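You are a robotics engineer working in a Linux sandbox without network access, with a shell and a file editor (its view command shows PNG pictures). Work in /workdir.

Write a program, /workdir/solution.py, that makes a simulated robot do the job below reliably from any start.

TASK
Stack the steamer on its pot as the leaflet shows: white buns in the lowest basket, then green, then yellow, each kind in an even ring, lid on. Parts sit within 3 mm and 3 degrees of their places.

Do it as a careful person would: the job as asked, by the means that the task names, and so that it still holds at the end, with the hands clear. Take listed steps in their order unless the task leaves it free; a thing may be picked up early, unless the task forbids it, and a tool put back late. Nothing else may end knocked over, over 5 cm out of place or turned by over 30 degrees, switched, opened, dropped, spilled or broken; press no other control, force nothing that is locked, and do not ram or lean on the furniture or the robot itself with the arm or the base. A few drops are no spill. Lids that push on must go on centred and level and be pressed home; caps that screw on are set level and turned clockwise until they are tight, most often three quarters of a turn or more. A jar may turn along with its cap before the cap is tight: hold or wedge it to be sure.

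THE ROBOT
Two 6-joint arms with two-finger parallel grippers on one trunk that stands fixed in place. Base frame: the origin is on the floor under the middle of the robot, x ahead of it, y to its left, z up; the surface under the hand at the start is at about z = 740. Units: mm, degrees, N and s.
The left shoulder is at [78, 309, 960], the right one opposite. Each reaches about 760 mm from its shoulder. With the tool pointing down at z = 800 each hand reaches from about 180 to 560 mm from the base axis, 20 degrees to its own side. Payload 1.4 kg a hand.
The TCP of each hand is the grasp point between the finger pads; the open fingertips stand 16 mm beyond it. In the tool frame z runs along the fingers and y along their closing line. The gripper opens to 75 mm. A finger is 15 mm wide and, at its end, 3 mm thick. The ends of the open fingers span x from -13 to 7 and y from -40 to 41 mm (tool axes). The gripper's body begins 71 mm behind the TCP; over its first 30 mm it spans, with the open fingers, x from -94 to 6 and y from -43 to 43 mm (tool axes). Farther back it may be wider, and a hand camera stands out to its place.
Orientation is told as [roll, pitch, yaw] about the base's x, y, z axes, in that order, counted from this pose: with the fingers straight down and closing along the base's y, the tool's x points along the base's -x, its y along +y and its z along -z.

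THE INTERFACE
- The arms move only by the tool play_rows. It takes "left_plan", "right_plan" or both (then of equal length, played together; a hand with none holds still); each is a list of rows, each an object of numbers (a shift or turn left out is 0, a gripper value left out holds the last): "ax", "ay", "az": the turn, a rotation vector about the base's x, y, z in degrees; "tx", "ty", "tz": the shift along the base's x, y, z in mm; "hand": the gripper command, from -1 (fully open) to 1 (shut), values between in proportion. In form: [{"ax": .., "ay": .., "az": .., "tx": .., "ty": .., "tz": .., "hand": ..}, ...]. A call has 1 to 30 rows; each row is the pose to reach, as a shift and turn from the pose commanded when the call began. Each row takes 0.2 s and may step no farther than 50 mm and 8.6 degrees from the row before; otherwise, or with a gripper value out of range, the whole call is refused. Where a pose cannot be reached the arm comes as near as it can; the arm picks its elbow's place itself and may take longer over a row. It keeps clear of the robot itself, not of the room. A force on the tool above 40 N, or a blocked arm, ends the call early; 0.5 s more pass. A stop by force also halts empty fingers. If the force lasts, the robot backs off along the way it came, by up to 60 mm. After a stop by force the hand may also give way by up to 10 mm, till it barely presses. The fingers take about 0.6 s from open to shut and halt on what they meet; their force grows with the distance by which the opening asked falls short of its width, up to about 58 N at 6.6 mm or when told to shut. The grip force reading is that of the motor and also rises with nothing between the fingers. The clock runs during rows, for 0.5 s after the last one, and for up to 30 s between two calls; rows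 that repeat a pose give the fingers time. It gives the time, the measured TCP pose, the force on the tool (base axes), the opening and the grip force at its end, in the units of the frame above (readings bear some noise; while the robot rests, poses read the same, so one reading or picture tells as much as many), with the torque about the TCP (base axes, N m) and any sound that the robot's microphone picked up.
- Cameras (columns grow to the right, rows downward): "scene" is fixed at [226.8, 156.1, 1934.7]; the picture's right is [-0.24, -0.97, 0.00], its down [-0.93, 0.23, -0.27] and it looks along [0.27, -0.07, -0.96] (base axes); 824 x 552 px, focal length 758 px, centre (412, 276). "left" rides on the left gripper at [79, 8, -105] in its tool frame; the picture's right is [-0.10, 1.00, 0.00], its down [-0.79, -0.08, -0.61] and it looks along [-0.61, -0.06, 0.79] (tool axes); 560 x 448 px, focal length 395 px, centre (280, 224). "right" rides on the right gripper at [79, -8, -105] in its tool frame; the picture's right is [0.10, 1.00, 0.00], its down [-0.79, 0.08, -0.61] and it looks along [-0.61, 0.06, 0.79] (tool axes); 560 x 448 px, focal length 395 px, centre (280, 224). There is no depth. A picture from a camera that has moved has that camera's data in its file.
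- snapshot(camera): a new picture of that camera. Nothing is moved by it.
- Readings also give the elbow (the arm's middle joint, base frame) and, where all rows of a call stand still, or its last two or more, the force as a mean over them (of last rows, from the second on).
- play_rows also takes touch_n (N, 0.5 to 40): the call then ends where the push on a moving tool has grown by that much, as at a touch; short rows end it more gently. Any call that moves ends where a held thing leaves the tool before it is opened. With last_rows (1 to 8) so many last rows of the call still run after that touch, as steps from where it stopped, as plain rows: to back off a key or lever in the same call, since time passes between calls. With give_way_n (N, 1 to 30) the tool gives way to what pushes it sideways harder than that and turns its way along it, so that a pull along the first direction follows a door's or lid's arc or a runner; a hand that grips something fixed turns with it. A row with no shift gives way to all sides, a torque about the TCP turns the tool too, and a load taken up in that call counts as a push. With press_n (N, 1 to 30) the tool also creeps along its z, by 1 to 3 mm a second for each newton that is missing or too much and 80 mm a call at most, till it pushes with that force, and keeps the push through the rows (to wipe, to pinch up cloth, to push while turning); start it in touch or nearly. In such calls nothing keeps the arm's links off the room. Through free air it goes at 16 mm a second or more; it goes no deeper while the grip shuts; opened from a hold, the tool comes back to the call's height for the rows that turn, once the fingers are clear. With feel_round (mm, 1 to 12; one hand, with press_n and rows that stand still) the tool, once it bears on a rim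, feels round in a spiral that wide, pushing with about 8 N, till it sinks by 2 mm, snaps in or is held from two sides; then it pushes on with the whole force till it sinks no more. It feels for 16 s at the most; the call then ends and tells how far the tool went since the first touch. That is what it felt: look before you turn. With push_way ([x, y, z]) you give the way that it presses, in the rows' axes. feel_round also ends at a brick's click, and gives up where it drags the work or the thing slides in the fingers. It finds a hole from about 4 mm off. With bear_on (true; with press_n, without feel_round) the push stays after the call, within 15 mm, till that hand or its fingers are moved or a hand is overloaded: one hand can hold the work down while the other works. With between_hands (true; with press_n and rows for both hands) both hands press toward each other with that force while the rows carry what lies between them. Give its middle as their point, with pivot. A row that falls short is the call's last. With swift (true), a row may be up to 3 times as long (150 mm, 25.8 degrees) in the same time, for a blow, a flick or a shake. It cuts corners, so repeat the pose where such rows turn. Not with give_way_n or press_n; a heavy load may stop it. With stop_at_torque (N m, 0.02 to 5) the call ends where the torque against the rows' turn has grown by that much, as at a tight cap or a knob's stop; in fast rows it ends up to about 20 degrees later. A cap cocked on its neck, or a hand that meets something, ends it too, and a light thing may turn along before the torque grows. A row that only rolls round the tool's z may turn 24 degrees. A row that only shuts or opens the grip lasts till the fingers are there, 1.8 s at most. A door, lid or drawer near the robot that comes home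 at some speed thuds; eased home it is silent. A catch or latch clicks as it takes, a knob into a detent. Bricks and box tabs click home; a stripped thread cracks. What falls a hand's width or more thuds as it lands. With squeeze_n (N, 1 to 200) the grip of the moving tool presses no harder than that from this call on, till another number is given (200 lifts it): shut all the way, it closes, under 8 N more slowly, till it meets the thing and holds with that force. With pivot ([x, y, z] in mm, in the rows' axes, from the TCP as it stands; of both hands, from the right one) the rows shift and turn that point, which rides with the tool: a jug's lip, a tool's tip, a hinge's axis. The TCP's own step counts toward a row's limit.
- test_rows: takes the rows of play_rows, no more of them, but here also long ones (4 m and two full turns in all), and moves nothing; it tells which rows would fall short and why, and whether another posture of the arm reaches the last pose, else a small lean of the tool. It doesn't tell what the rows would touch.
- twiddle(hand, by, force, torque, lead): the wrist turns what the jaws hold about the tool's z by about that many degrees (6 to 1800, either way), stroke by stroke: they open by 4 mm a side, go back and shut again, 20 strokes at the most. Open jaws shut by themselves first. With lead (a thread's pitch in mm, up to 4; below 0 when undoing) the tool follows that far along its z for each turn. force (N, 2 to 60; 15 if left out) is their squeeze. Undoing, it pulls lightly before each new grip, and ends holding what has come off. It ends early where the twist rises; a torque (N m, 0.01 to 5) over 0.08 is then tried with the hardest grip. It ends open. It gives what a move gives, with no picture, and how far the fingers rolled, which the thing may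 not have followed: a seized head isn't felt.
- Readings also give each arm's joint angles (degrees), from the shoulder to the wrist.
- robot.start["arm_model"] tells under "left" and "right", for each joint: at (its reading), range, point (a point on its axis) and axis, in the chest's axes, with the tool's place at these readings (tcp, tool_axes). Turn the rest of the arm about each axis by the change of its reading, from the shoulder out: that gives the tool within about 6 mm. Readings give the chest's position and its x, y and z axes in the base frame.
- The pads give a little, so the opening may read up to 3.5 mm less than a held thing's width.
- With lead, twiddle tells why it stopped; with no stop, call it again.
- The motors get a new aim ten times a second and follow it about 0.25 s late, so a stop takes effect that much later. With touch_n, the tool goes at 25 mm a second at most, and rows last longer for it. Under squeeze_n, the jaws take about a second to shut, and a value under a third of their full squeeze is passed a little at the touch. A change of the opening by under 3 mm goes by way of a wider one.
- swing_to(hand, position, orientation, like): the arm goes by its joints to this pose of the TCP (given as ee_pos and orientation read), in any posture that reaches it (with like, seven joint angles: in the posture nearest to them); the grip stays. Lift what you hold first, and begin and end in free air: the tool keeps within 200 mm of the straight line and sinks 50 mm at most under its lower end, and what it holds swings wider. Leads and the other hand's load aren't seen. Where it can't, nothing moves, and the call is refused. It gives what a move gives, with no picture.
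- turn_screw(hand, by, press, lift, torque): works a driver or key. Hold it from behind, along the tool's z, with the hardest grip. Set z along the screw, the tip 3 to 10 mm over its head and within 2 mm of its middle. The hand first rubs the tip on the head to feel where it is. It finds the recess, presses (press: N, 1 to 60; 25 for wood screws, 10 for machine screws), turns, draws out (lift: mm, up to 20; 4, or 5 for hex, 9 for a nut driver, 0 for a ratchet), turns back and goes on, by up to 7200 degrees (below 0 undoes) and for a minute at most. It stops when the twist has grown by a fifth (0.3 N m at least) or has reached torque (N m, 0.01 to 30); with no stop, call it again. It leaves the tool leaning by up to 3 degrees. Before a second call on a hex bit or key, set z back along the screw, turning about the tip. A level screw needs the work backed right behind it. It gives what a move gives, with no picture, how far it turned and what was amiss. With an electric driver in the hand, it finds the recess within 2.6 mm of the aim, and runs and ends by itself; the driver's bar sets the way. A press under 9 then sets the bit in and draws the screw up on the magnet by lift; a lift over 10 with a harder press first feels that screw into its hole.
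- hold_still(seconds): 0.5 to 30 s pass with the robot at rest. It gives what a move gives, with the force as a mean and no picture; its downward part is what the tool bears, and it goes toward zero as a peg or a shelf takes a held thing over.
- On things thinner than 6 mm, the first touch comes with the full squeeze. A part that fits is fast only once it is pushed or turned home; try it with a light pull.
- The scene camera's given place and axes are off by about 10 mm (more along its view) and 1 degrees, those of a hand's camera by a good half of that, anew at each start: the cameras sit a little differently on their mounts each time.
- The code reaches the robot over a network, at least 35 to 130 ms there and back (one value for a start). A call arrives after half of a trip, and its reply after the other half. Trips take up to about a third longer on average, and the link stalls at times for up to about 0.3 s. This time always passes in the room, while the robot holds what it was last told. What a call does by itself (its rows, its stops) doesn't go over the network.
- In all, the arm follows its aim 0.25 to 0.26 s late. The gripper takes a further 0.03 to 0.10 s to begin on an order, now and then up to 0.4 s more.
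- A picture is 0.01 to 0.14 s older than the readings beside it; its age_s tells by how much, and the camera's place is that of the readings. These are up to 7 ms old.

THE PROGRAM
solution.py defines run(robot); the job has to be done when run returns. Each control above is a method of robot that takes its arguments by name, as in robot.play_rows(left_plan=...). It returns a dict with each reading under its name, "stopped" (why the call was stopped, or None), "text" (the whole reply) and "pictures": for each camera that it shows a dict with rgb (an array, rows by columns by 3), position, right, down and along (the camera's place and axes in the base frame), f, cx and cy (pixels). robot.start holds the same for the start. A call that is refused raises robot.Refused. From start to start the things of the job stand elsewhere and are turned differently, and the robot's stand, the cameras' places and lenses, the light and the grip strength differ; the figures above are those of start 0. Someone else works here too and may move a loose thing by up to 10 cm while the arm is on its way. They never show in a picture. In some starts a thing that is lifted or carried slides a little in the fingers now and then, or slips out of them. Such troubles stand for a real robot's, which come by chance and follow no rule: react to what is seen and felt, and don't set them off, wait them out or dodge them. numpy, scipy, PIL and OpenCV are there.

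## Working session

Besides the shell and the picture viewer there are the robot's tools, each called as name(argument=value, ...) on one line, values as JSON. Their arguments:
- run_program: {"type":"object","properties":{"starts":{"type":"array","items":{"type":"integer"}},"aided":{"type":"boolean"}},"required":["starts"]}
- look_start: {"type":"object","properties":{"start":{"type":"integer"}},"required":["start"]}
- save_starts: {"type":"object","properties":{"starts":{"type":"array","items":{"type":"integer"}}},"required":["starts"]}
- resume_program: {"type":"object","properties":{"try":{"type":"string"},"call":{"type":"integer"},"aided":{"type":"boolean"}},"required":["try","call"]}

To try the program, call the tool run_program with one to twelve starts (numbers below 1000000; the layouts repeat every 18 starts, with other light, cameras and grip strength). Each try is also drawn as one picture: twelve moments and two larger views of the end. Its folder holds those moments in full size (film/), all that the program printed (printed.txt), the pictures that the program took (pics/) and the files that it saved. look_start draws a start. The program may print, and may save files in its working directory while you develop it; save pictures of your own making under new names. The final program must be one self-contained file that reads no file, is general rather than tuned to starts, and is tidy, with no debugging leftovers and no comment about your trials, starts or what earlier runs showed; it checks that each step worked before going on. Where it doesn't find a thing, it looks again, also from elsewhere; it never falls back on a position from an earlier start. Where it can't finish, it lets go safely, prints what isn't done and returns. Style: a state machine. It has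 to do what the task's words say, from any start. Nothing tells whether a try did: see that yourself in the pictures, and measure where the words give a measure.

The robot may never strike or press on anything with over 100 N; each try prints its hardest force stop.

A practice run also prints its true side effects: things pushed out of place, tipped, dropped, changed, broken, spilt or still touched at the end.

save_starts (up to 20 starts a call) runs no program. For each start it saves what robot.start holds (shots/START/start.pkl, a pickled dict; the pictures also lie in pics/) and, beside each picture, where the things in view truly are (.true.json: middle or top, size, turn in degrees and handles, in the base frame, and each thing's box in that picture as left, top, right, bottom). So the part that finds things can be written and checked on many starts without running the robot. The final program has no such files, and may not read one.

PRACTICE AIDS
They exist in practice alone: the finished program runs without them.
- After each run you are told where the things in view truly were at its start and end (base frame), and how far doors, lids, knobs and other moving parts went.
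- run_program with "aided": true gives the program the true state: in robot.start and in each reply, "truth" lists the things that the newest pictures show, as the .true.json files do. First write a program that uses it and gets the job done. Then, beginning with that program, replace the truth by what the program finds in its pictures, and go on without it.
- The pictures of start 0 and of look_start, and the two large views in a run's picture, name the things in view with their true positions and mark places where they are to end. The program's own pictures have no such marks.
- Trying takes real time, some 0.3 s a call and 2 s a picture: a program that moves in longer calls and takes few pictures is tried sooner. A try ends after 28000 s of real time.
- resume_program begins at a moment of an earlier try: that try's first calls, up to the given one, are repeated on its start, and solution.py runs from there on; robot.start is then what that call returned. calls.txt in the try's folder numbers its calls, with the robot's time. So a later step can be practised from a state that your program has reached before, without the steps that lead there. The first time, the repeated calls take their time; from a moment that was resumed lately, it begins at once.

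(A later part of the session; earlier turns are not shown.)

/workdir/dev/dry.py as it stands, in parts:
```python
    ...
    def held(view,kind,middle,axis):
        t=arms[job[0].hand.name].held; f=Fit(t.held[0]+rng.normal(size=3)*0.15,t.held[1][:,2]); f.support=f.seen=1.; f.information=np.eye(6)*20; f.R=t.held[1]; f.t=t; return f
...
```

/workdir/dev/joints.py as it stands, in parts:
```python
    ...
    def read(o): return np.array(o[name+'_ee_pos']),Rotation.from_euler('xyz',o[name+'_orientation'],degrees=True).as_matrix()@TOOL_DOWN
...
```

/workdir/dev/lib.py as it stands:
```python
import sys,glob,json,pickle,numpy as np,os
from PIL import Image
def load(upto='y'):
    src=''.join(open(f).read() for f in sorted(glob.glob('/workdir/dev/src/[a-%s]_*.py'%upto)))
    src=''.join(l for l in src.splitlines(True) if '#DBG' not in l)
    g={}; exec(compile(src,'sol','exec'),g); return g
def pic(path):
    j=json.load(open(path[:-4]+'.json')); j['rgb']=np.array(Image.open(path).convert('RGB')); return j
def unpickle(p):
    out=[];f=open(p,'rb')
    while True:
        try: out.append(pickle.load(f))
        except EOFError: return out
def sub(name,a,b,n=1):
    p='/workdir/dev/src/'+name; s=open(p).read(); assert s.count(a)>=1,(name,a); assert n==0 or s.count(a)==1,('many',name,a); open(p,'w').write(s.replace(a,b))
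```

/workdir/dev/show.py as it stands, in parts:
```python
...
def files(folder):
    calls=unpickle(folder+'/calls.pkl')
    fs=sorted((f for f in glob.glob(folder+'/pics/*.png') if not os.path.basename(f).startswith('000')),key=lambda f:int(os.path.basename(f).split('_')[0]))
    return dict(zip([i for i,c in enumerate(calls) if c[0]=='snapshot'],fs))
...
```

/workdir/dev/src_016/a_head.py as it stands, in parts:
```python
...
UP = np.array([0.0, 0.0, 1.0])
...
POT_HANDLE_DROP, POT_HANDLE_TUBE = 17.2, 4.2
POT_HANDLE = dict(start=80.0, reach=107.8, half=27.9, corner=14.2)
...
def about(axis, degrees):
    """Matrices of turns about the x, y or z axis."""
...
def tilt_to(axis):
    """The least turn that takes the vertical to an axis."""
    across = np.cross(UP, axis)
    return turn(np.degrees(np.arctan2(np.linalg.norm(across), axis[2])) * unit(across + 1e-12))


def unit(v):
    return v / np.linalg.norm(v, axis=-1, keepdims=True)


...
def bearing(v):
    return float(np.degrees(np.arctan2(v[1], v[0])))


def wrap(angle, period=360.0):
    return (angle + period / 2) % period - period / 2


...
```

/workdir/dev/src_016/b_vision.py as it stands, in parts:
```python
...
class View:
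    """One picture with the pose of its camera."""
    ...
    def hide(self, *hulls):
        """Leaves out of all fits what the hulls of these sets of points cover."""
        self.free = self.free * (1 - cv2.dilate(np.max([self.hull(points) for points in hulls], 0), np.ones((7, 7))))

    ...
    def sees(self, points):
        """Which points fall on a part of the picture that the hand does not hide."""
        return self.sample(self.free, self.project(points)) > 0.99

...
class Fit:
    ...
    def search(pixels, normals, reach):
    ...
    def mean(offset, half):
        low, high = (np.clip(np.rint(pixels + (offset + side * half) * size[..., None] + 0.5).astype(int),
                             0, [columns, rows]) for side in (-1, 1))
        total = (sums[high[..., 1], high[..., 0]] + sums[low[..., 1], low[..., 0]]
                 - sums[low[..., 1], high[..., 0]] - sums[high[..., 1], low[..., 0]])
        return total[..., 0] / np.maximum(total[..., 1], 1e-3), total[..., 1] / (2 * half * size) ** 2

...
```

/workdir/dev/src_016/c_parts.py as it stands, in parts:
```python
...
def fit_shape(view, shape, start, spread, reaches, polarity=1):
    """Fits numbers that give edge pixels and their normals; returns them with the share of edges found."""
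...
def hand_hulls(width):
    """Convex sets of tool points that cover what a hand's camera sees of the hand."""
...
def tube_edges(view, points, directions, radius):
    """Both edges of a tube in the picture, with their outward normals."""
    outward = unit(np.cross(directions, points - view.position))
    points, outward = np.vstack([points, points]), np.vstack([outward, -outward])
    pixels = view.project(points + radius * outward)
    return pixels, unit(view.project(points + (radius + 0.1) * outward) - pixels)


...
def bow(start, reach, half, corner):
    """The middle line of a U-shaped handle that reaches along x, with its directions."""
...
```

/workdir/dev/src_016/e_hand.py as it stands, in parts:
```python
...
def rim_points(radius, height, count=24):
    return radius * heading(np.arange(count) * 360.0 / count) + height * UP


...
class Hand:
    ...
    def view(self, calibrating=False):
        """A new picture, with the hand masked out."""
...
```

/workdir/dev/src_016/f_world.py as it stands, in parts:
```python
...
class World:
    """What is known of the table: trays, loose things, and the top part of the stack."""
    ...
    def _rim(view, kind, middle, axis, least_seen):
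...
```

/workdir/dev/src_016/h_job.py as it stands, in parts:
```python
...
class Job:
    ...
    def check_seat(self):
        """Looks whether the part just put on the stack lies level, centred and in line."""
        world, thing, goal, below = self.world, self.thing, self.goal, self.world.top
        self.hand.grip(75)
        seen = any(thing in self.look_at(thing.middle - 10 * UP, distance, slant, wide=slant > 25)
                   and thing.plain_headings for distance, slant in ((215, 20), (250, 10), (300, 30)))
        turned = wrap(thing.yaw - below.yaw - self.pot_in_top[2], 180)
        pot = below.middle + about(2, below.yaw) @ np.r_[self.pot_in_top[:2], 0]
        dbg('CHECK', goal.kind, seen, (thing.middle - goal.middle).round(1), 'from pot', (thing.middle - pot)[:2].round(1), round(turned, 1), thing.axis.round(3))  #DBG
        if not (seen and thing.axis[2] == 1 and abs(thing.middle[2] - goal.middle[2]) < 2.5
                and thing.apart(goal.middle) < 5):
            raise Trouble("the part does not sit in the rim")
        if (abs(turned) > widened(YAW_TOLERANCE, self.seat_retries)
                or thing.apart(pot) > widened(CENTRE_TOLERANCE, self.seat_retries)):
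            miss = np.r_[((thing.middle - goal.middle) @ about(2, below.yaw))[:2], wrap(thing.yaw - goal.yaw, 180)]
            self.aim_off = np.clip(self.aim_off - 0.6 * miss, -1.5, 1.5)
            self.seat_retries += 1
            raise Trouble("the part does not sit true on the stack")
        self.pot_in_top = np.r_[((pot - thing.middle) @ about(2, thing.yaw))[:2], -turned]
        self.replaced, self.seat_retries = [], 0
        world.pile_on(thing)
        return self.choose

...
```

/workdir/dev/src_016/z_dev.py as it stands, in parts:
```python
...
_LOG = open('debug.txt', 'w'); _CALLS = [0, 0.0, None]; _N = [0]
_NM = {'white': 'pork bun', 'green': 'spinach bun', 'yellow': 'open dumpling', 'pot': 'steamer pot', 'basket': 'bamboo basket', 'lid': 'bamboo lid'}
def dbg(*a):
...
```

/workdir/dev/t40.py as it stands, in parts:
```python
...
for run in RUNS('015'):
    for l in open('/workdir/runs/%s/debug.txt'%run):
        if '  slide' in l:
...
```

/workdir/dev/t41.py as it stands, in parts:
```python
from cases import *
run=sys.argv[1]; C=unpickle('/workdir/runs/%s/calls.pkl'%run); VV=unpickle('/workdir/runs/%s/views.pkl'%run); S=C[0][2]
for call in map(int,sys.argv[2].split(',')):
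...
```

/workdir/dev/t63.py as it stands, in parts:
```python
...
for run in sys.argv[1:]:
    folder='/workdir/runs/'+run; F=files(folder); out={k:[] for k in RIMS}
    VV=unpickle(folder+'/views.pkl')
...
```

```bash
cd /workdir; cat > dev/acc.py <<'EOF'
"""python3 dev/acc.py run... : true places against the pot's frame, with what the program believed"""
import sys; sys.path.insert(0,'/workdir/dev')
from lib import *
import re
np.set_printoptions(precision=1,suppress=True,linewidth=200)
NM={'pork bun':0,'spinach bun':1,'open dumpling':2}
def rot(a): a=np.radians(a); return np.array([[np.cos(a),-np.sin(a)],[np.sin(a),np.cos(a)]])
for run in sys.argv[1:]:
    F='/workdir/runs/'+run; C=unpickle(F+'/calls.pkl'); pot=None; parts={}; buns={}
    for i,(n,k,o) in enumerate(C):
        T=o.get('truth') or []
        for t in T:
            if t['name']=='steamer pot': pot=t
        if pot is None: continue
        now={}
        for t in T:
            c=np.array(t['centre'])
            if np.hypot(*(c[:2]-pot['centre'][:2]))>60: continue
            if t['name'] in('bamboo basket','bamboo lid'):
                for lv,z in enumerate((835,882,929,975)):
                    if abs(c[2]-z)<2.1: parts[lv]=t
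            elif t['name'] in NM and abs(c[2]-(833+47*NM[t['name']]))<3: now.setdefault(NM[t['name']],[]).append(c[:2])
        for lv,b in now.items():
            if len(b)==(5,5,4)[lv]: buns[lv]=np.array(b)
    p=np.array(pot['centre'][:2]); py=(pot['yaw']+90+90)%180-90
    s=run[-2:]+' '
    for lv,t in sorted(parts.items()): s+='%s%+d ' %((np.array(t['centre'][:2])-p).astype(int).tolist(),(t['yaw']+90-py+90)%180-90)
    for lv,b in sorted(buns.items()):
        n=len(b); r=(38.2,38.2,34.8)[lv]; out=[]
        for c,y in ((p,py),(np.array(parts[lv]['centre'][:2]),(parts[lv]['yaw']+180)%180-90)):
            S=np.array([c+rot(y+360*k/n)@[r,0] for k in range(n)]); out.append(np.linalg.norm(b[:,None]-S,axis=-1).min(1).max())
        s+='| %s %.1f %.1f '%('wgy'[lv],*out)
    print(s)
    L=[l for l in open(F+'/debug.txt') if re.search('CHECK (basket|lid)',l)]
    print('   ',' ; '.join(re.sub(r' +',' ',l.split('from pot')[1].rsplit('[',1)[0]) for l in L))
EOF
python3 dev/acc.py $(for s in 54 55 57 59 60 61 62 65 66 67 69 70; do echo 016_start$s; done) 015_start38 015_start40 015_start45 015_start46 015_start50 015_start53 | cut -c1-220
```

```text
54 [0, -1]-1 [0, 0]+0 [0, -1]+0 | w 1.5 1.1 | g 1.8 1.8 
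     [ 0.3 -0.3] -0.6  ;  [-0.6 -0.5] -0.6  ;  [-0.7 0.1] -0.1  ;  [ 0.3 -1.5] -1.0 
55 [1, 0]+0 [1, 1]+0 [1, 1]+0 | w 2.7 2.8 | g 3.0 2.3 
     [-0.3 -1.1] -0.4  ;  [-0.6 -0.1] -0.1  ;  [-0.9 0.4] -0.2  ;  [-0.4 0.5] 0.2 
57 [-1, -1]+0 [0, 0]-1 [-1, 0]+0 | w 2.6 1.4 | g 1.2 1.4 
     [2. 0.3] -0.2  ;  [ 0.2 -0. ] -0.1  ;  [-0.4 -0.3] -0.6  ;  [-0.6 -0.3] 0.1  ;  [-1.4 0.2] -0.5 
59 [-1, 0]-1 [-1, 0]-1 [-2, 0]-1 | w 1.4 1.9 | g 3.1 2.0 
     [-0. -0.9] -0.3  ;  [ 0.6 -0.7] -0.1  ;  [1.7 1. ] 0.1  ;  [ 0.2 -1.4] 0.3  ;  [-0.9 -2.5] -0.4  ;  [ 0.4 -0.6] 0.1 
60 [1, 0]-1 [1, 1]+0 [1, 0]+0 | w 3.0 1.7 | g 2.1 0.8 
     [-0.1 -0.6] -0.5  ;  [ 0.8 -0.4] -0.1  ;  [1. 0.8] -0.1  ;  [-0.1 0.3] -0.1 
61 [1, -1]+0 [1, -1]+1 [2, -2]+0 | w 1.6 1.4 | g 2.7 1.5 
     [ 0.3 -0.2] -0.7  ;  [0.9 0.2] -0.3  ;  [0.1 0.8] -0.3  ;  [1.1 1. ] -0.3 
62 [0, -1]-1 [0, -2]+0 [0, -2]+0 [0, 0]-1 | w 1.9 1.7 | g 1.8 3.5 | y 1.0 1.8 
     [-0.6 -0.4] -0.5  ;  [-0.2 -0.6] -0.4  ;  [-1. -1.1] -0.0  ;  [-0.3 -1.3] 0.3 
65 [0, -1]-1 [-1, 0]-1 [0, -1]-1 | w 2.3 1.9 | g 2.5 1.5 
     [-0.1 -0. ] -0.1  ;  [-0.7 -0.4] -0.7  ;  [0. 1.] -0.4  ;  [-1. 0.1] -0.3 
66 [0, -1]+0 [0, -2]-1 [-1, -2]+0 | w 2.5 1.6 | g 3.8 1.7 
     [1. 0.9] -0.0  ;  [ 0.2 -0.2] -0.3  ;  [-0.7 0.4] 0.2  ;  [-2.3 -1.6] -0.1  ;  [-0.2 -0.9] -0.5 
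67 [0, -1]-2 [-1, -2]-2 [1, -2]-2 | w 3.2 1.4 | g 3.2 1.9 
     [-0.5 0.2] -0.4  ;  [-1.2 -0.5] -0.7  ;  [-0.8 0.3] -0.6  ;  [-0.4 0.5] -0.3 
69 [0, 0]-1 [0, 0]-1 [0, 0]-2 | w 1.0 1.1 | g 2.1 1.8 
     [-0.5 0.1] -0.1  ;  [-0.7 -1.4] -0.8  ;  [1.6 0.3] -0.5  ;  [ 1.4 -1.3] -0.4 
70 [0, 1]-3 [0, 2]-4 [0, 4]-5 | w 4.9 2.1 | g 3.9 2.9 
     [0.6 0.1] -0.2  ;  [-0.2 0.9] -0.1  ;  [-0.8 -0.6] -0.7 
38 [0, -1]-1 [1, 0]+0 [0, -1]+0 | w 2.7 2.1 | g 2.3 2.1 
     [-0.8 0.1] -0.2  ;  [ 0.5 -1. ] -0.0  ;  [-0.6 0.9] 0.3  ;  [-1. -0.8] 0.1 
40 [0, -1]+0 [0, -3]+0 [-1, -3]+0 | w 1.3 1.6 | g 3.4 2.1 
     [-0.1 -1.1] -0.7  ;  [-0.3 -0.4] -0.4  ;  [0.3 1.8] 0.1  ;  [-0.3 0.5] -0.0  ;  [-0.5 -1.5] -0.4 
45 [0, 0]+0 [-1, 0]+0 [-1, -1]+0 | w 1.3 1.3 | g 2.5 2.7 | y 1.3 2.3 
     [-0.1 -1.3] -0.2  ;  [-0.9 -0.2] -0.4  ;  [-0.9 0. ] -0.2  ;  [-1.2 -1.9] 0.1  ;  [-0.9 1.3] -0.3 
46 [0, -1]-1 [0, -1]-1 [0, -2]-1 | w 3.2 1.8 | g 2.3 2.4 
     [-0.7 0.5] -0.3  ;  [-0.5 0.3] -0.7  ;  [-1. 0.7] -0.6  ;  [-0.3 0.8] -0.3 
50 [-1, 0]-1 [-1, 0]+0 [-1, -2]+0 | w 1.5 1.2 | g 1.9 2.0 
     [-0.5 0.1] -0.5  ;  [-0.4 0.5] -0.5  ;  [-0. 0.3] -0.4  ;  [-1.1 -1.9] -0.6  ;  [-1. -0.7] -0.6 
53 [1, -1]-2 [1, 1]+0 [1, 0]+0 | w 3.0 1.6 | g 2.7 1.9 
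     [-0.3 -0.2] -0.4  ;  [-0.2 -0.2] 0.0  ;  [-0.4 -0.2] -0.1  ;  [1.1 0.4] -0.0 
```

```bash
cd /workdir/dev; sed -n 88,175p src/b_vision.py; cat > t64.py <<'EOF'
from show import *
np.set_printoptions(precision=1,suppress=True,linewidth=200)
line,directions=(np.vstack([v,v*[-1,-1,1]]) for v in bow(**POT_HANDLE))
def measure(view,fit,height,pot,yaw,axis):
    level=tilt_to(axis); eye=(view.position-fit.origin)@level
    def placed(v):
        R=about(2,v[2]); return line@R.T+[v[0],v[1],-height-POT_HANDLE_DROP],directions@R.T
    start=np.r_[pot,yaw]; P=placed(start)[0]
    sh=np.linspace(0,1,12)[:,None]; zs=-height*sh
    rad=np.linalg.norm((P+(eye-P)*((zs-P[:,2])/(eye[2]-P[:,2]))[...,None])[...,:2],axis=-1)
    shown=(rad>np.where(sh==1,88,78)).all(0)&view.sees(fit.origin+P@level.T)
    n=shown.reshape(2,-1).sum(1)
    if n.sum()<12: return None
    def shape(v):
        P,W=placed(v); return tube_edges(view,fit.origin+P[shown]@level.T,W[shown]@level.T,v[3])
    vals,sup=fit_shape(view,shape,np.r_[start,POT_HANDLE_TUBE],(3,3,2,0.2),(5,3,2,2))
    return vals,sup,n
if __name__=='__main__':
  rows=[]
  for run in sys.argv[1:]:
    folder='/workdir/runs/'+run; F=files(folder); pot=None; lv={}
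    VV=unpickle(folder+'/views.pkl'); last={}
    for V in VV:
        for t in V['truth'] or []:
            if t['name']=='steamer pot': pot=t
        tops=[t for t in V['things'] if t[4] and t[0]=='basket']
        if not tops or pot is None: continue
        k,m,y,a,_=tops[0]; level=round((m[2]-815)/47)
        T=[t for t in V['truth'] or [] if t['name']=='bamboo basket' and abs(t['centre'][2]-788-47*level)<2 and np.hypot(*(np.array(t['centre'][:2])-m[:2]))<30]
        if T: last[level]=T[0]
        if V['hold'] or level not in last or np.linalg.norm(V['position']-m)>420: continue
        v=View(pic(F[V['call']]),V['grey']); v.position,v.axes=V['position'],V['axes']; v.hide(*[V['pose'][0]+h@V['pose'][1].T for h in hand_hulls(V['width'])])
        if v.sees(m+rim_points(70,0)).mean()<0.55: continue
        fit=World._rim(v,k,m,a,0.5)
        if fit is None: continue
        d=np.array(pot['centre'][:2])-last[level]['centre'][:2]
        out=[measure(v,fit,47*level,(0,0),wrap(y,180),ax) for ax in (UP,fit.axis)]
        if None in out: continue
        e=v.position-m
        print(run[-2:],V['call'],level,'d %.0f slant %.0f dir %.0f'%(np.linalg.norm(e),np.degrees(np.arccos(unit(e)[2])),bearing(e)),out[0][2],'true',d,'UP',out[0][0][:2],'rim',out[1][0][:2],'yaw %.1f (%d)'%(out[1][0][2]-wrap(y,180),wrap(pot['yaw']-last[level]['yaw'],180)),'sup %.2f seen %.2f'%(out[1][1],fit.seen),flush=True)
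EOF
timeout 500 python3 t64.py 016_start67 016_start61 | cut -c1-170 | head -70
```

```text
STEP = 0.5


def scan_lines(pixels, normals, reach):
    offsets = np.arange(-round(reach / STEP), round(reach / STEP) + 1) * STEP
    return offsets, pixels[:, None] + offsets[None, :, None] * normals[:, None]


def slope(profiles, sigma=1.0):
    """Smoothed derivative of sampled lines, per pixel."""
    x = np.arange(-6, 7) * STEP
    kernel = x * np.exp(-x * x / (2 * sigma * sigma))
    kernel /= (kernel * x).sum()
    return cv2.filter2D(profiles, -1, kernel[None].astype(np.float32), borderType=cv2.BORDER_REPLICATE)


def strongest(offsets, response, reach):
    """Offset and height of the best peak on each line; nearer peaks are preferred."""
    weighted = response * np.exp(-0.5 * (offsets / reach) ** 2) * (abs(offsets) <= reach)
    peak = (response[:, 1:-1] >= response[:, :-2]) & (response[:, 1:-1] >= response[:, 2:])
    index = np.argmax(weighted[:, 1:-1] * peak, axis=1) + 1
    rows = np.arange(len(response))
    before, at, after = (response[rows, index + k] for k in (-1, 0, 1))
    shift = np.clip(0.5 * (before - after) / np.minimum(before - 2 * at + after, -1e-9), -1, 1)
    found = peak[rows, index - 1] & (abs(offsets[index]) <= reach)
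    return offsets[index] + shift * STEP, at * found


def colour_edge(view, pixels, normals, reach, polarity=0):
    """The strongest colour step along each normal; polarity 1 wants it to get brighter."""
    offsets, lines = scan_lines(pixels, normals, reach + 3)
    rgb = view.sample(view.rgb, lines)
    change = slope(rgb, 0.9)
    size = np.linalg.norm(change, axis=2) / (np.linalg.norm(rgb, axis=2).mean(1, keepdims=True) + 40)
    size = size * (np.reshape(polarity, (-1, 1)) * change.sum(2) >= 0)
    found, strength = strongest(offsets, size, reach)
    clear = view.sample(view.free, pixels + found[:, None] * normals) > 0.99
    return found, ramp(strength, 0.004, 0.02) * clear


class Fit:
    """Where a round part stands in a picture, and how well its edges were found."""

    def __init__(self, origin, axis):
        self.origin = np.array(origin, float)
        self.axis = np.array(axis, float)
        self.information = np.zeros((6, 6))
        self.support = self.closeness = self.seen = 0.0


def fit_edges(view, fit, contour, search, reaches, shift_sd, tilt_sd, roughness=0.0):
    """Moves a fit till its contour lies on the edges that search finds near it, which may be rough by some mm."""
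    start, prior = fit.origin.copy(), 1 / np.r_[np.broadcast_to(shift_sd, 3), [np.radians(tilt_sd)] * 3] ** 2
    tilted = np.zeros(3)
    for reach in reaches:
        points, outward = contour(fit)
        pixels = view.project(points)
        local = (points - view.position) @ view.axes
        normals = unit((outward @ view.axes)[:, :2])
        pull = np.c_[normals, -(normals * local[:, :2]).sum(1) / local[:, 2]] * view.f / local[:, 2:]
        pull = pull @ view.axes.T
        jacobian = np.c_[pull, np.cross(points - fit.origin, pull)]
        offsets, quality = search(pixels, normals, reach)
        state = np.r_[fit.origin - start, tilted]
        step = np.zeros(6)
        for scale in np.geomspace(max(reach / 2, 1.0), max(reach / 5, 0.7), 4):
            weight = quality / (1 + ((offsets - jacobian @ step) / scale) ** 2) ** 2
            information = jacobian.T @ (jacobian * weight[:, None]) / (4 * scale ** 2)
            gradient = jacobian.T @ (weight * offsets) / (4 * scale ** 2) - prior * state
            step = np.linalg.solve(information + np.diag(prior), gradient)
        fit.origin = fit.origin + step[:3]
        fit.axis = turn(np.degrees(step[3:])) @ fit.axis
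        tilted += step[3:]
    visible = view.sample(view.free, pixels) > 0.99
    miss = abs(offsets - jacobian @ step) / np.maximum(1.3, roughness * view.f / local[:, 2])
    fit.information, fit.seen = information, visible.mean()
    fit.support = (quality * (miss < 1)).sum() / max(visible.sum(), 1)
    fit.closeness = (quality / (1 + (miss / 0.6) ** 2)).sum() / max(visible.sum(), 1)
    return fit


# ---------------------------------------------------------------- buns

def bun_contour(view, kind, fit, count=56):
    """Points spread evenly over a bun's outline as the camera sees it, with their outward normals."""
    outline = OUTLINES[kind]
    sight = fit.origin - view.position
67 187 1 d 210 slant 18 dir 153 [ 0 15] true [0. 1.] UP [-0.7  0.2] rim [-0.1  0.5] yaw -0.2 (2) sup 0.97 seen 0.81
67 209 1 d 212 slant 23 dir -108 [ 8 19] true [0. 1.] UP [-0.4 -1.4] rim [-0.5 -1.2] yaw 0.4 (2) sup 0.67 seen 0.82
67 231 1 d 209 slant 22 dir -145 [ 0 23] true [0. 1.] UP [-0.7  0.5] rim [-0.5  0.6] yaw 1.9 (2) sup 0.91 seen 0.78
67 260 1 d 212 slant 19 dir 124 [ 0 21] true [0. 1.] UP [-0.9  0.1] rim [-0.3  0.1] yaw 1.2 (2) sup 1.00 seen 0.78
67 279 1 d 212 slant 22 dir -155 [ 0 14] true [0. 1.] UP [-0.6  0.8] rim [-0.5  0.6] yaw 2.0 (2) sup 0.96 seen 0.79
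67 334 2 d 209 slant 18 dir 132 [ 0 20] true [1. 2.] UP [0.1 0.4] rim [0.7 0.7] yaw 1.6 (2) sup 1.00 seen 0.78
67 359 2 d 210 slant 22 dir -155 [ 0 14] true [1. 2.] UP [0.1 0.4] rim [0.2 0.4] yaw 1.6 (2) sup 0.96 seen 0.78
67 394 2 d 211 slant 22 dir -145 [ 0 23] true [1. 2.] UP [0.2 0.8] rim [0.2 1.2] yaw 1.9 (2) sup 0.85 seen 0.77
67 415 2 d 211 slant 22 dir -145 [ 0 23] true [1. 2.] UP [0.2 0.9] rim [0.4 1. ] yaw 1.9 (2) sup 0.91 seen 0.78
67 436 2 d 211 slant 18 dir 123 [ 0 18] true [1. 2.] UP [0.3 0.6] rim [0.7 0.6] yaw 1.4 (2) sup 1.00 seen 0.78
67 456 2 d 212 slant 22 dir -144 [ 0 23] true [1. 2.] UP [0.4 0.7] rim [0.1 1. ] yaw 1.9 (2) sup 0.89 seen 0.78
67 509 3 d 213 slant 22 dir -125 [ 0 18] true [0. 2.] UP [-1.3  0.9] rim [-0.8  1.3] yaw 1.8 (2) sup 1.00 seen 0.77
67 529 3 d 210 slant 22 dir -155 [ 0 14] true [0. 2.] UP [-0.9  0.4] rim [-0.7  0.5] yaw 1.4 (2) sup 0.96 seen 0.78
67 564 3 d 210 slant 22 dir -144 [ 0 22] true [0. 2.] UP [-0.9  1.1] rim [-1.   1.3] yaw 1.7 (2) sup 0.84 seen 0.77
67 604 3 d 211 slant 22 dir -134 [ 0 20] true [0. 2.] UP [-0.9  0.6] rim [-1.   1.1] yaw 1.6 (2) sup 1.00 seen 0.78
67 624 3 d 210 slant 18 dir 122 [ 0 12] true [0. 2.] UP [-0.9  0.8] rim [-0.1  0.8] yaw 1.3 (2) sup 1.00 seen 0.77
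67 646 3 d 209 slant 22 dir -144 [ 0 21] true [0. 2.] UP [-0.8  0.9] rim [-1.   1.4] yaw 1.7 (2) sup 0.83 seen 0.76
67 665 3 d 210 slant 22 dir -144 [ 0 22] true [0. 2.] UP [-0.6  1. ] rim [-0.8  1.3] yaw 1.7 (2) sup 0.84 seen 0.78
67 667 3 d 249 slant 15 dir -170 [ 0 23] true [0. 2.] UP [-0.8  0.8] rim [-0.2  0.2] yaw 1.5 (2) sup 1.00 seen 0.82
67 700 3 d 222 slant 19 dir -126 [ 0 17] true [-1.  2.] UP [ 1.3 -0.8] rim [ 3.3 -0.2] yaw 1.2 (2) sup 0.97 seen 0.73
61 82 1 d 208 slant 19 dir 135 [ 0 22] true [-1.  1.] UP [-1.2  0.5] rim [-0.9  0.1] yaw 0.2 (1) sup 1.00 seen 0.76
61 132 1 d 209 slant 22 dir -146 [ 0 18] true [0. 0.] UP [ 0.2 -0.5] rim [ 0.3 -0.4] yaw 0.7 (0) sup 0.92 seen 0.76
61 159 1 d 213 slant 19 dir 106 [ 4 12] true [0. 0.] UP [0.1 0. ] rim [ 0.1 -0.5] yaw 0.2 (0) sup 0.76 seen 0.77
61 204 1 d 213 slant 21 dir -146 [ 0 18] true [0. 0.] UP [ 0.2 -0.5] rim [ 0.4 -0.5] yaw 0.6 (0) sup 0.92 seen 0.76
61 206 1 d 248 slant 3 dir 171 [15 18] true [0. 0.] UP [ 0.4 -0.9] rim [-0.  -0.3] yaw 0.5 (0) sup 0.65 seen 0.80
61 266 2 d 208 slant 19 dir 116 [ 0 14] true [-1.  0.] UP [-1.4 -0.7] rim [-0.7 -1. ] yaw -0.3 (0) sup 1.00 seen 0.76
61 312 2 d 210 slant 21 dir -145 [ 0 17] true [-1.  0.] UP [-1.1 -0.7] rim [-0.9 -0.9] yaw 0.2 (0) sup 0.94 seen 0.76
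61 332 2 d 209 slant 19 dir 115 [ 0 14] true [-1.  0.] UP [-1.1 -0.5] rim [-0.7 -0.9] yaw -0.2 (0) sup 1.00 seen 0.75
61 371 2 d 210 slant 22 dir -135 [ 0 22] true [-1.  0.] UP [-1.  -1.1] rim [-0.8 -1. ] yaw 0.3 (0) sup 1.00 seen 0.77
61 397 2 d 209 slant 22 dir -135 [ 0 22] true [-1.  0.] UP [-1. -1.] rim [-0.8 -1.1] yaw 0.2 (0) sup 1.00 seen 0.76
61 418 2 d 208 slant 22 dir -145 [ 0 15] true [-1.  0.] UP [-1.  -0.7] rim [-0.8 -0.7] yaw 0.3 (0) sup 0.97 seen 0.76
61 508 2 d 209 slant 22 dir -135 [ 0 22] true [-1.  0.] UP [-0.9 -1.1] rim [-0.9 -1. ] yaw 0.2 (0) sup 1.00 seen 0.76
61 631 3 d 208 slant 17 dir -143 [ 0 18] true [0. 1.] UP [-0.5 -0. ] rim [-0.9  0.3] yaw 0.2 (0) sup 1.00 seen 0.75
61 651 3 d 207 slant 17 dir -144 [ 0 17] true [0. 1.] UP [-0.4  0. ] rim [-0.6  0.2] yaw 0.1 (0) sup 1.00 seen 0.73
61 743 3 d 219 slant 13 dir -170 [ 0 15] true [-2.  2.] UP [1.3 0.6] rim [ 1.1 -0.8] yaw 0.2 (0) sup 0.21 seen 0.69
```

```bash
cd /workdir/dev; cat > t65.py <<'EOF'
from lib import *
import re
for run in sys.argv[1:]:
    F='/workdir/runs/'+run; C=unpickle(F+'/calls.pkl'); last={}; out=[]; p0=None
    ev={int(l[1:].split()[0]):l.split()[5][0] for l in open(F+'/debug.txt') if 'CHOSEN' in l}
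    for i,(n,k,o) in enumerate(C):
        for t in o.get('truth') or []:
            if t['name']=='steamer pot' and p0 is None: p0=np.array(t['centre'][:2]); y0=t['yaw']
            if p0 is None: continue
            c=np.array(t['centre'])
            if t['name'] not in('steamer pot','bamboo basket','bamboo lid') or np.hypot(*(c[:2]-p0))>20: continue
            lv=[l for l,z in enumerate((777,835,882,929,975)) if abs(c[2]-z)<0.6]
            if not lv: continue
            s='%d,%d/%d'%(*(c[:2]-p0),(t['yaw']-y0+90)%180-90)
            if last.get(lv[0],'0,0/0' if lv[0]==0 else '')!=s:
                e=[v for kk,v in ev.items() if kk<i]
                out.append('%s%d%s:L%d %s'%('*' if lv[0] in last or lv[0]==0 else '',i,e[-1] if e else '',lv[0],s)); last[lv[0]]=s
    print(run[-2:],' | '.join(out))
EOF
python3 t65.py $(for s in 54 55 57 59 60 61 62 65 66 67 69 70; do echo 016_start$s; done) | cut -c1-520
```

```text
54 57b:L1 0,-1/-1 | 266b:L2 -1,-1/-1 | *556b:L2 0,0/-1 | 557b:L3 1,0/-1 | *559b:L2 0,0/0 | *560b:L3 -1,1/0 | *563b:L3 -1,0/0 | *601y:L3 -1,1/0 | *734l:L3 -1,0/0 | *735l:L3 -1,-1/-1 | *738l:L3 0,-1/0
55 55b:L1 0,-1/-1 | *95w:L1 1,0/0 | 331b:L2 1,-1/0 | *332b:L2 1,1/0 | 486b:L3 2,2/0 | *488b:L3 1,2/0 | *490b:L3 0,2/0 | *492b:L3 1,2/0 | *644l:L3 1,1/0
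57 47b:L1 0,-1/0 | *48b:L1 0,-1/-1 | *79b:L1 -1,-1/0 | 264b:L2 -1,-2/-1 | *270b:L2 -2,-1/-1 | *550b:L2 0,0/-1 | 556b:L3 -1,0/0
59 56b:L1 -1,0/0 | *305b:L1 -1,-1/0 | 306b:L2 -1,-2/0 | *307b:L2 -1,-1/0 | *308b:L2 -1,0/0 | *471g:L2 0,0/0 | *495g:L0 2,0/1 | *495g:L2 1,0/1 | *495g:L1 1,-1/0 | *589b:L2 2,1/0 | *589b:L1 1,0/0 | 591b:L3 1,2/0 | *594b:L3 1,1/0 | *610b:L2 1,1/0 | *620b:L2 1,0/0 | *624b:L2 1,-1/0 | *625b:L3 0,0/0 | *627b:L3 0,-1/0 | *761y:L2 1,0/0 | *761y:L3 0,0/0 | *789y:L3 0,0/1 | *909l:L3 0,0/0 | *942l:L3 1,-1/0 | *945l:L3 0,0/0
60 146b:L1 0,-1/-1 | *152b:L1 0,-1/0 | *304b:L1 0,-1/-1 | 310b:L2 0,0/0 | *311b:L2 1,0/0 | *481b:L1 1,0/-1 | *481b:L2 2,1/0 | *483b:L2 1,1/0 | 483b:L3 0,1/0 | *485b:L3 1,0/0
61 54b:L1 1,-1/-1 | *100w:L1 0,0/0 | *225b:L1 1,-1/0 | 226b:L2 1,-2/0 | *227b:L2 0,-1/0 | *230b:L1 1,0/0 | *232b:L2 1,0/0 | 527b:L3 1,-1/0 | *528b:L1 1,-1/0 | *530b:L3 0,-1/0 | *730l:L3 1,-1/0 | *731l:L2 1,-1/1 | *731l:L3 1,-2/0 | *734l:L3 2,-2/0
62 51b:L1 -1,-1/0 | *57b:L1 -1,0/-1 | *254b:L1 0,-1/-1 | 255b:L2 1,-2/-1 | *256b:L2 0,-2/-1 | *260b:L2 -1,0/-1 | *409g:L2 0,0/-1 | 433b:L3 1,1/-1 | *434b:L3 0,0/0 | *439b:L3 -1,0/0 | *601l:L3 -1,0/-1 | *602l:L3 -1,-1/0 | *603l:L2 0,-2/0 | *603l:L3 0,-3/0 | 604l:L4 0,-2/-1 | *605l:L3 0,-3/-1 | *605l:L4 0,-1/-1 | *606l:L3 0,-2/0 | *610l:L4 0,0/-1
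65 50b:L1 0,-1/0 | *56b:L1 -1,0/0 | *244b:L1 0,-1/-1 | 251b:L2 -1,0/-1 | 391b:L3 -1,-1/-1 | *394b:L3 0,0/-1 | *584l:L3 0,-1/-1
66 56b:L1 0,-1/0 | 259b:L2 0,-2/0 | *265b:L2 -1,-2/0 | *514b:L2 0,-2/-1 | 518b:L3 -1,-1/0 | *736l:L3 -2,-2/0 | *737l:L3 -1,-2/0
67 145b:L1 0,-1/0 | *147b:L1 -1,0/0 | *182w:L1 0,-1/-2 | 299b:L2 1,-2/-2 | *300b:L2 0,-2/-2 | *305b:L2 -1,-2/-2 | 481b:L3 0,-2/-2 | *688l:L3 1,-2/-2
69 54b:L1 0,-1/-1 | *55b:L1 -1,0/-1 | *59b:L1 -1,0/0 | *283b:L1 0,0/-1 | 284b:L2 0,-1/-1 | *289b:L2 -1,-1/-1 | *386g:L1 0,-1/-1 | *614b:L1 0,0/-1 | *614b:L2 0,0/-1 | 615b:L3 1,0/-1 | *639y:L3 0,1/-1 | *805l:L3 0,0/-2
70 50b:L1 0,-1/-1 | *54b:L1 0,-1/0 | *55b:L1 0,-1/-1 | *152w:L1 -1,0/-1 | *298b:L1 -1,-1/-1 | 299b:L2 -1,-2/0 | *300b:L2 0,-2/0 | *301b:L2 -1,-2/0 | *304b:L1 -1,0/-1 | *305b:L2 -2,0/0 | *598b:L2 -2,-1/-1 | 599b:L3 -2,-2/-1 | *664y:L3 -3,-1/-1 | *966y:L3 -2,-1/-1 | *1067y:L2 -1,-1/-1 | *1099y:L3 -1,0/-2 | *1125y:L1 -1,0/-2 | *1125y:L2 -1,0/-2 | *1125y:L3 0,1/-2 | *1157y:L1 0,1/-2 | *1157y:L2 0,0/-2 | *1157y:L3 0,1/-3 | *1184y:L2 0,1/-2 | *1184y:L3 1,2/-3 | *1233y:L2 1,1/-3 | *1258y:L2 2,1/-3 | *1258y:L3 2,2/-4 | *13
```

```bash
cd /workdir/dev; cat > t66.py <<'EOF'
from lib import *
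import re
np.set_printoptions(precision=1,suppress=True,linewidth=200)
def nums(s): return np.array([float(x) for x in re.findall(r'-?\d+\.?\d*',s)])
R={'basket':[], 'lid':[]}
for run in sys.argv[1:]:
    F='/workdir/runs/'+run; C=unpickle(F+'/calls.pkl'); L=open(F+'/debug.txt').read().splitlines()
    for i,l in enumerate(L):
        if 'CHOSEN' in l: kind=l.split()[5]
        if 'above seat' in l:
            c0=int(l[1:].split()[0]); held=nums(l.split('held')[1]); tcp=nums(l.split('above seat')[1])[:3]
            nxt=[x for x in L[i+1:i+25] if re.search('pressed|seated|released|above seat',x)][:3]
            if len(nxt)<3 or 'released' not in nxt[2]: continue
            cp,cs,cr=[int(x[1:].split()[0]) for x in nxt]
            away=(held-tcp)[:2] if kind=='basket' else np.cross(held-[60,300,0],[0,0,1])[:2]; away/=np.linalg.norm(away); M=np.array([away,[-away[1],away[0]]])
            zt=held[2]-(27 if kind=='basket' else 0)
            row=[]
            for c in (c0,c0+1,c0+2,c0+3,cp,cs,cr,cr+2):
                T=[t for t in C[c][2].get('truth') or [] if t['name'] in('bamboo basket','bamboo lid','steamer pot') and np.hypot(*(np.array(t['centre'][:2])-held[:2]))<30]
                T.sort(key=lambda t:-t['centre'][2])
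                if len(T)<2 or T[0]['centre'][2]-T[1]['centre'][2]>85: row=None; break
                row.append(np.r_[M@T[0]['centre'][:2],T[0]['centre'][2],T[0].get('tilt',0),M@T[1]['centre'][:2],T[1]['centre'][2]])
            if row is None: continue
            row=np.array(row); row[:,2]-=row[-1,2]; b=row[0,4:6].copy(); row[:,:2]-=b; row[:,4:6]-=b
            if row[0,6]>800: R[kind].append(row[:,:6])
            if kind=='lid': print(run[-2:],c0,' '.join('(%.0f %.0f z%d t%d|%.0f %.0f)'%tuple(r[:6]) for r in row))
for k,r in R.items():
    r=np.array(r); print(k,len(r))
    for n,a,b in zip('above dip home half pressed seated released left'.split(),r.mean(0),r.std(0)): print('  %-9s'%n,a,b)
EOF
python3 t66.py $(for s in 54 55 57 59 60 61 62 65 66 67 69 70; do echo 016_start$s; done) 015_start38 015_start40 015_start45 015_start46 015_start50 015_start53 015_start39 015_start41 015_start48| cut -c1-220
```

```text
54 732 (-1 -1 z0 t0|0 0) (-1 -1 z0 t0|0 0) (0 -1 z0 t0|0 0) (1 -1 z0 t0|0 0) (1 -1 z0 t0|0 0) (1 0 z0 t0|0 0) (1 0 z0 t0|0 0) (1 0 z0 t0|0 0)
55 641 (-1 -0 z0 t0|0 0) (-1 -0 z0 t0|0 0) (-1 -0 z0 t0|0 0) (0 0 z0 t0|0 0) (0 0 z0 t0|0 0) (0 0 z0 t0|0 0) (0 0 z0 t0|0 0) (0 0 z0 t0|0 0)
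57 699 (0 -1 z0 t0|0 0) (0 -1 z0 t0|0 0) (0 -1 z0 t0|0 0) (0 -1 z0 t0|0 0) (0 -1 z0 t0|0 0) (0 -1 z0 t0|0 0) (0 -1 z0 t0|0 0) (0 -1 z0 t0|0 0)
59 905 (1 -1 z0 t0|0 0) (1 -1 z0 t0|0 0) (1 -1 z0 t0|0 0) (1 -1 z0 t0|0 0) (1 -1 z0 t0|0 0) (1 -1 z0 t0|0 0) (1 -1 z0 t0|0 0) (1 -1 z0 t0|0 0)
59 938 (1 -1 z0 t0|0 0) (1 -1 z0 t0|0 0) (1 -1 z0 t0|0 0) (1 -1 z0 t0|0 0) (1 1 z0 t0|0 0) (1 -1 z0 t0|0 0) (1 -1 z0 t0|0 0) (1 -1 z0 t0|0 0)
60 631 (1 0 z0 t0|0 0) (1 0 z0 t0|0 0) (1 0 z0 t0|0 0) (1 0 z0 t0|0 0) (1 0 z0 t0|0 0) (1 0 z0 t0|0 0) (1 0 z0 t0|0 0) (1 0 z0 t0|0 0)
61 727 (1 -1 z0 t0|0 0) (1 -1 z0 t0|0 0) (1 -1 z0 t0|0 0) (1 0 z0 t0|0 0) (2 0 z0 t0|1 0) (2 1 z0 t0|1 0) (2 1 z0 t0|1 0) (2 1 z0 t0|1 0)
62 600 (-3 1 z16 t6|0 0) (-3 0 z5 t5|0 0) (-2 1 z6 t6|1 0) (3 2 z5 t3|3 2) (2 1 z0 t1|3 2) (-0 1 z1 t1|2 1) (-0 1 z0 t0|2 1) (-0 1 z0 t0|2 1)
65 581 (-0 1 z0 t0|0 0) (-0 1 z0 t0|0 0) (-0 1 z0 t0|0 0) (1 1 z0 t0|0 0) (1 1 z0 t0|0 0) (1 1 z0 t0|0 0) (1 1 z0 t0|0 0) (1 1 z0 t0|0 0)
66 730 (-0 -1 z0 t0|0 0) (-0 -1 z0 t0|0 0) (-0 -1 z0 t0|0 0) (-0 -1 z0 t0|0 0) (-0 -1 z0 t0|0 0) (0 -1 z0 t0|0 0) (0 -1 z0 t0|0 0) (0 -1 z0 t0|0 0)
66 770 (0 -1 z0 t0|0 0) (0 -1 z0 t0|0 0) (0 -1 z0 t0|0 0) (0 -1 z0 t0|0 0) (0 -1 z0 t0|0 0) (0 -1 z0 t0|0 0) (0 -1 z0 t0|0 0) (0 -1 z0 t0|0 0)
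67 685 (-0 1 z0 t0|0 0) (-0 1 z0 t0|0 0) (-0 1 z0 t0|0 0) (-0 2 z0 t0|0 0) (-0 2 z0 t0|0 0) (-0 2 z0 t0|0 0) (-0 2 z0 t0|0 0) (-0 2 z0 t0|0 0)
69 802 (-1 -0 z0 t0|0 0) (-1 -0 z0 t0|0 0) (-1 -0 z0 t0|0 0) (0 0 z0 t0|0 0) (0 0 z0 t0|0 0) (0 0 z0 t0|0 0) (0 0 z0 t0|0 0) (0 0 z0 t0|0 0)
38 898 (0 -1 z0 t0|0 0) (0 -1 z0 t0|0 0) (0 -1 z0 t0|0 0) (1 -1 z0 t0|0 0) (1 -1 z0 t0|0 0) (1 -1 z0 t0|0 0) (1 -1 z0 t0|0 0) (1 -1 z0 t0|0 0)
40 900 (1 -1 z0 t0|0 0) (1 -1 z0 t0|0 0) (1 -1 z0 t0|0 0) (0 0 z0 t0|0 0) (0 0 z0 t0|0 0) (1 -1 z0 t0|0 0) (1 -1 z0 t0|0 0) (1 -1 z0 t0|0 0)
45 664 (1 0 z0 t0|0 0) (1 0 z0 t0|0 0) (1 0 z0 t0|0 0) (2 1 z0 t0|1 0) (2 1 z0 t0|1 0) (2 1 z0 t0|1 0) (2 1 z0 t0|1 0) (2 1 z0 t0|1 0)
45 701 (1 -1 z0 t0|0 0) (1 -1 z0 t0|0 0) (1 -1 z0 t0|0 0) (1 0 z0 t0|0 0) (1 0 z0 t0|0 0) (1 0 z0 t0|0 0) (1 0 z0 t0|0 0) (1 0 z0 t0|0 0)
46 903 (0 -1 z0 t0|0 0) (0 -1 z0 t0|0 0) (0 -1 z0 t0|0 0) (1 -1 z0 t0|0 0) (1 -1 z0 t0|0 0) (1 0 z0 t0|0 0) (1 0 z0 t0|0 0) (1 0 z0 t0|0 0)
50 713 (0 1 z0 t0|0 0) (0 1 z0 t0|0 0) (0 1 z0 t0|0 0) (0 1 z0 t0|0 0) (0 1 z0 t0|-0 1) (1 0 z0 t0|0 0) (1 0 z0 t0|0 0) (1 0 z0 t0|0 0)
50 969 (1 0 z0 t0|0 0) (1 0 z0 t0|0 0) (1 0 z0 t0|0 0) (2 1 z0 t0|0 0) (2 1 z0 t0|0 0) (2 1 z0 t0|0 0) (2 1 z0 t0|0 0) (2 1 z0 t0|0 0)
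53 582 (0 -1 z0 t0|0 0) (0 -1 z0 t0|0 0) (0 -1 z0 t0|0 0) (0 -1 z0 t0|0 0) (-0 1 z0 t0|-0 1) (1 1 z0 t0|-0 1) (1 1 z0 t0|-0 1) (1 1 z0 t0|-0 1)
41 1297 (-1 -1 z0 t0|0 0) (-1 -1 z0 t0|0 0) (-1 -1 z0 t0|0 0) (1 -1 z0 t0|0 0) (1 -0 z0 t0|0 0) (1 -0 z0 t0|0 0) (1 -0 z0 t0|0 0) (1 -0 z0 t0|0 0)
48 1252 (-1 -0 z0 t0|0 0) (-1 -0 z0 t0|0 0) (-1 -0 z0 t0|0 0) (1 -1 z0 t0|0 0) (1 -1 z0 t0|0 0) (1 0 z0 t0|0 0) (1 0 z0 t0|0 0) (1 0 z0 t0|0 0)
basket 45
  above     [-1.3  0.6 15.6  6.   0.   0. ] [1.  0.9 1.2 0.1 0.  0. ]
  dip       [-1.   0.8  7.9  5.8  0.   0. ] [1.1 1.2 1.3 0.4 0.  0. ]
  home      [ 1.7  0.5  7.4  5.9  0.  -0. ] [1.2 1.1 0.9 0.3 0.1 0. ]
  half      [2.9 0.4 3.8 3.  0.7 0.2] [0.7 0.8 0.7 0.3 0.7 0.5]
  pressed   [1.6 0.3 0.4 0.3 0.7 0.2] [0.7 0.7 0.5 0.5 0.7 0.5]
  seated    [0.4 0.2 1.2 0.3 0.7 0.2] [0.9 0.8 1.  0.5 0.7 0.5]
  released  [0.5 0.1 0.  0.  0.7 0.2] [0.9 0.8 0.  0.  0.7 0.5]
  left      [0.5 0.1 0.  0.  0.7 0.2] [0.9 0.8 0.  0.  0.7 0.5]
lid 23
  above     [ 0.  -0.3  0.7  0.3  0.   0. ] [1.  0.8 3.3 1.2 0.  0. ]
  dip       [ 0.  -0.3  0.2  0.2  0.   0. ] [1.  0.8 1.  1.  0.  0. ]
  home      [ 0.1 -0.3  0.3  0.3  0.   0. ] [0.8 0.7 1.2 1.2 0.2 0. ]
  half      [ 0.7 -0.   0.2  0.1  0.2  0.1] [0.7 0.9 1.  0.6 0.6 0.3]
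  pressed   [0.8 0.1 0.  0.  0.2 0.2] [0.7 0.9 0.  0.2 0.6 0.4]
  seated    [0.8 0.2 0.  0.  0.2 0.1] [0.6 0.8 0.2 0.2 0.4 0.3]
  released  [0.8 0.2 0.  0.  0.2 0.1] [0.6 0.8 0.  0.  0.4 0.3]
  left      [0.8 0.2 0.  0.  0.2 0.1] [0.6 0.8 0.  0.  0.4 0.3]
```

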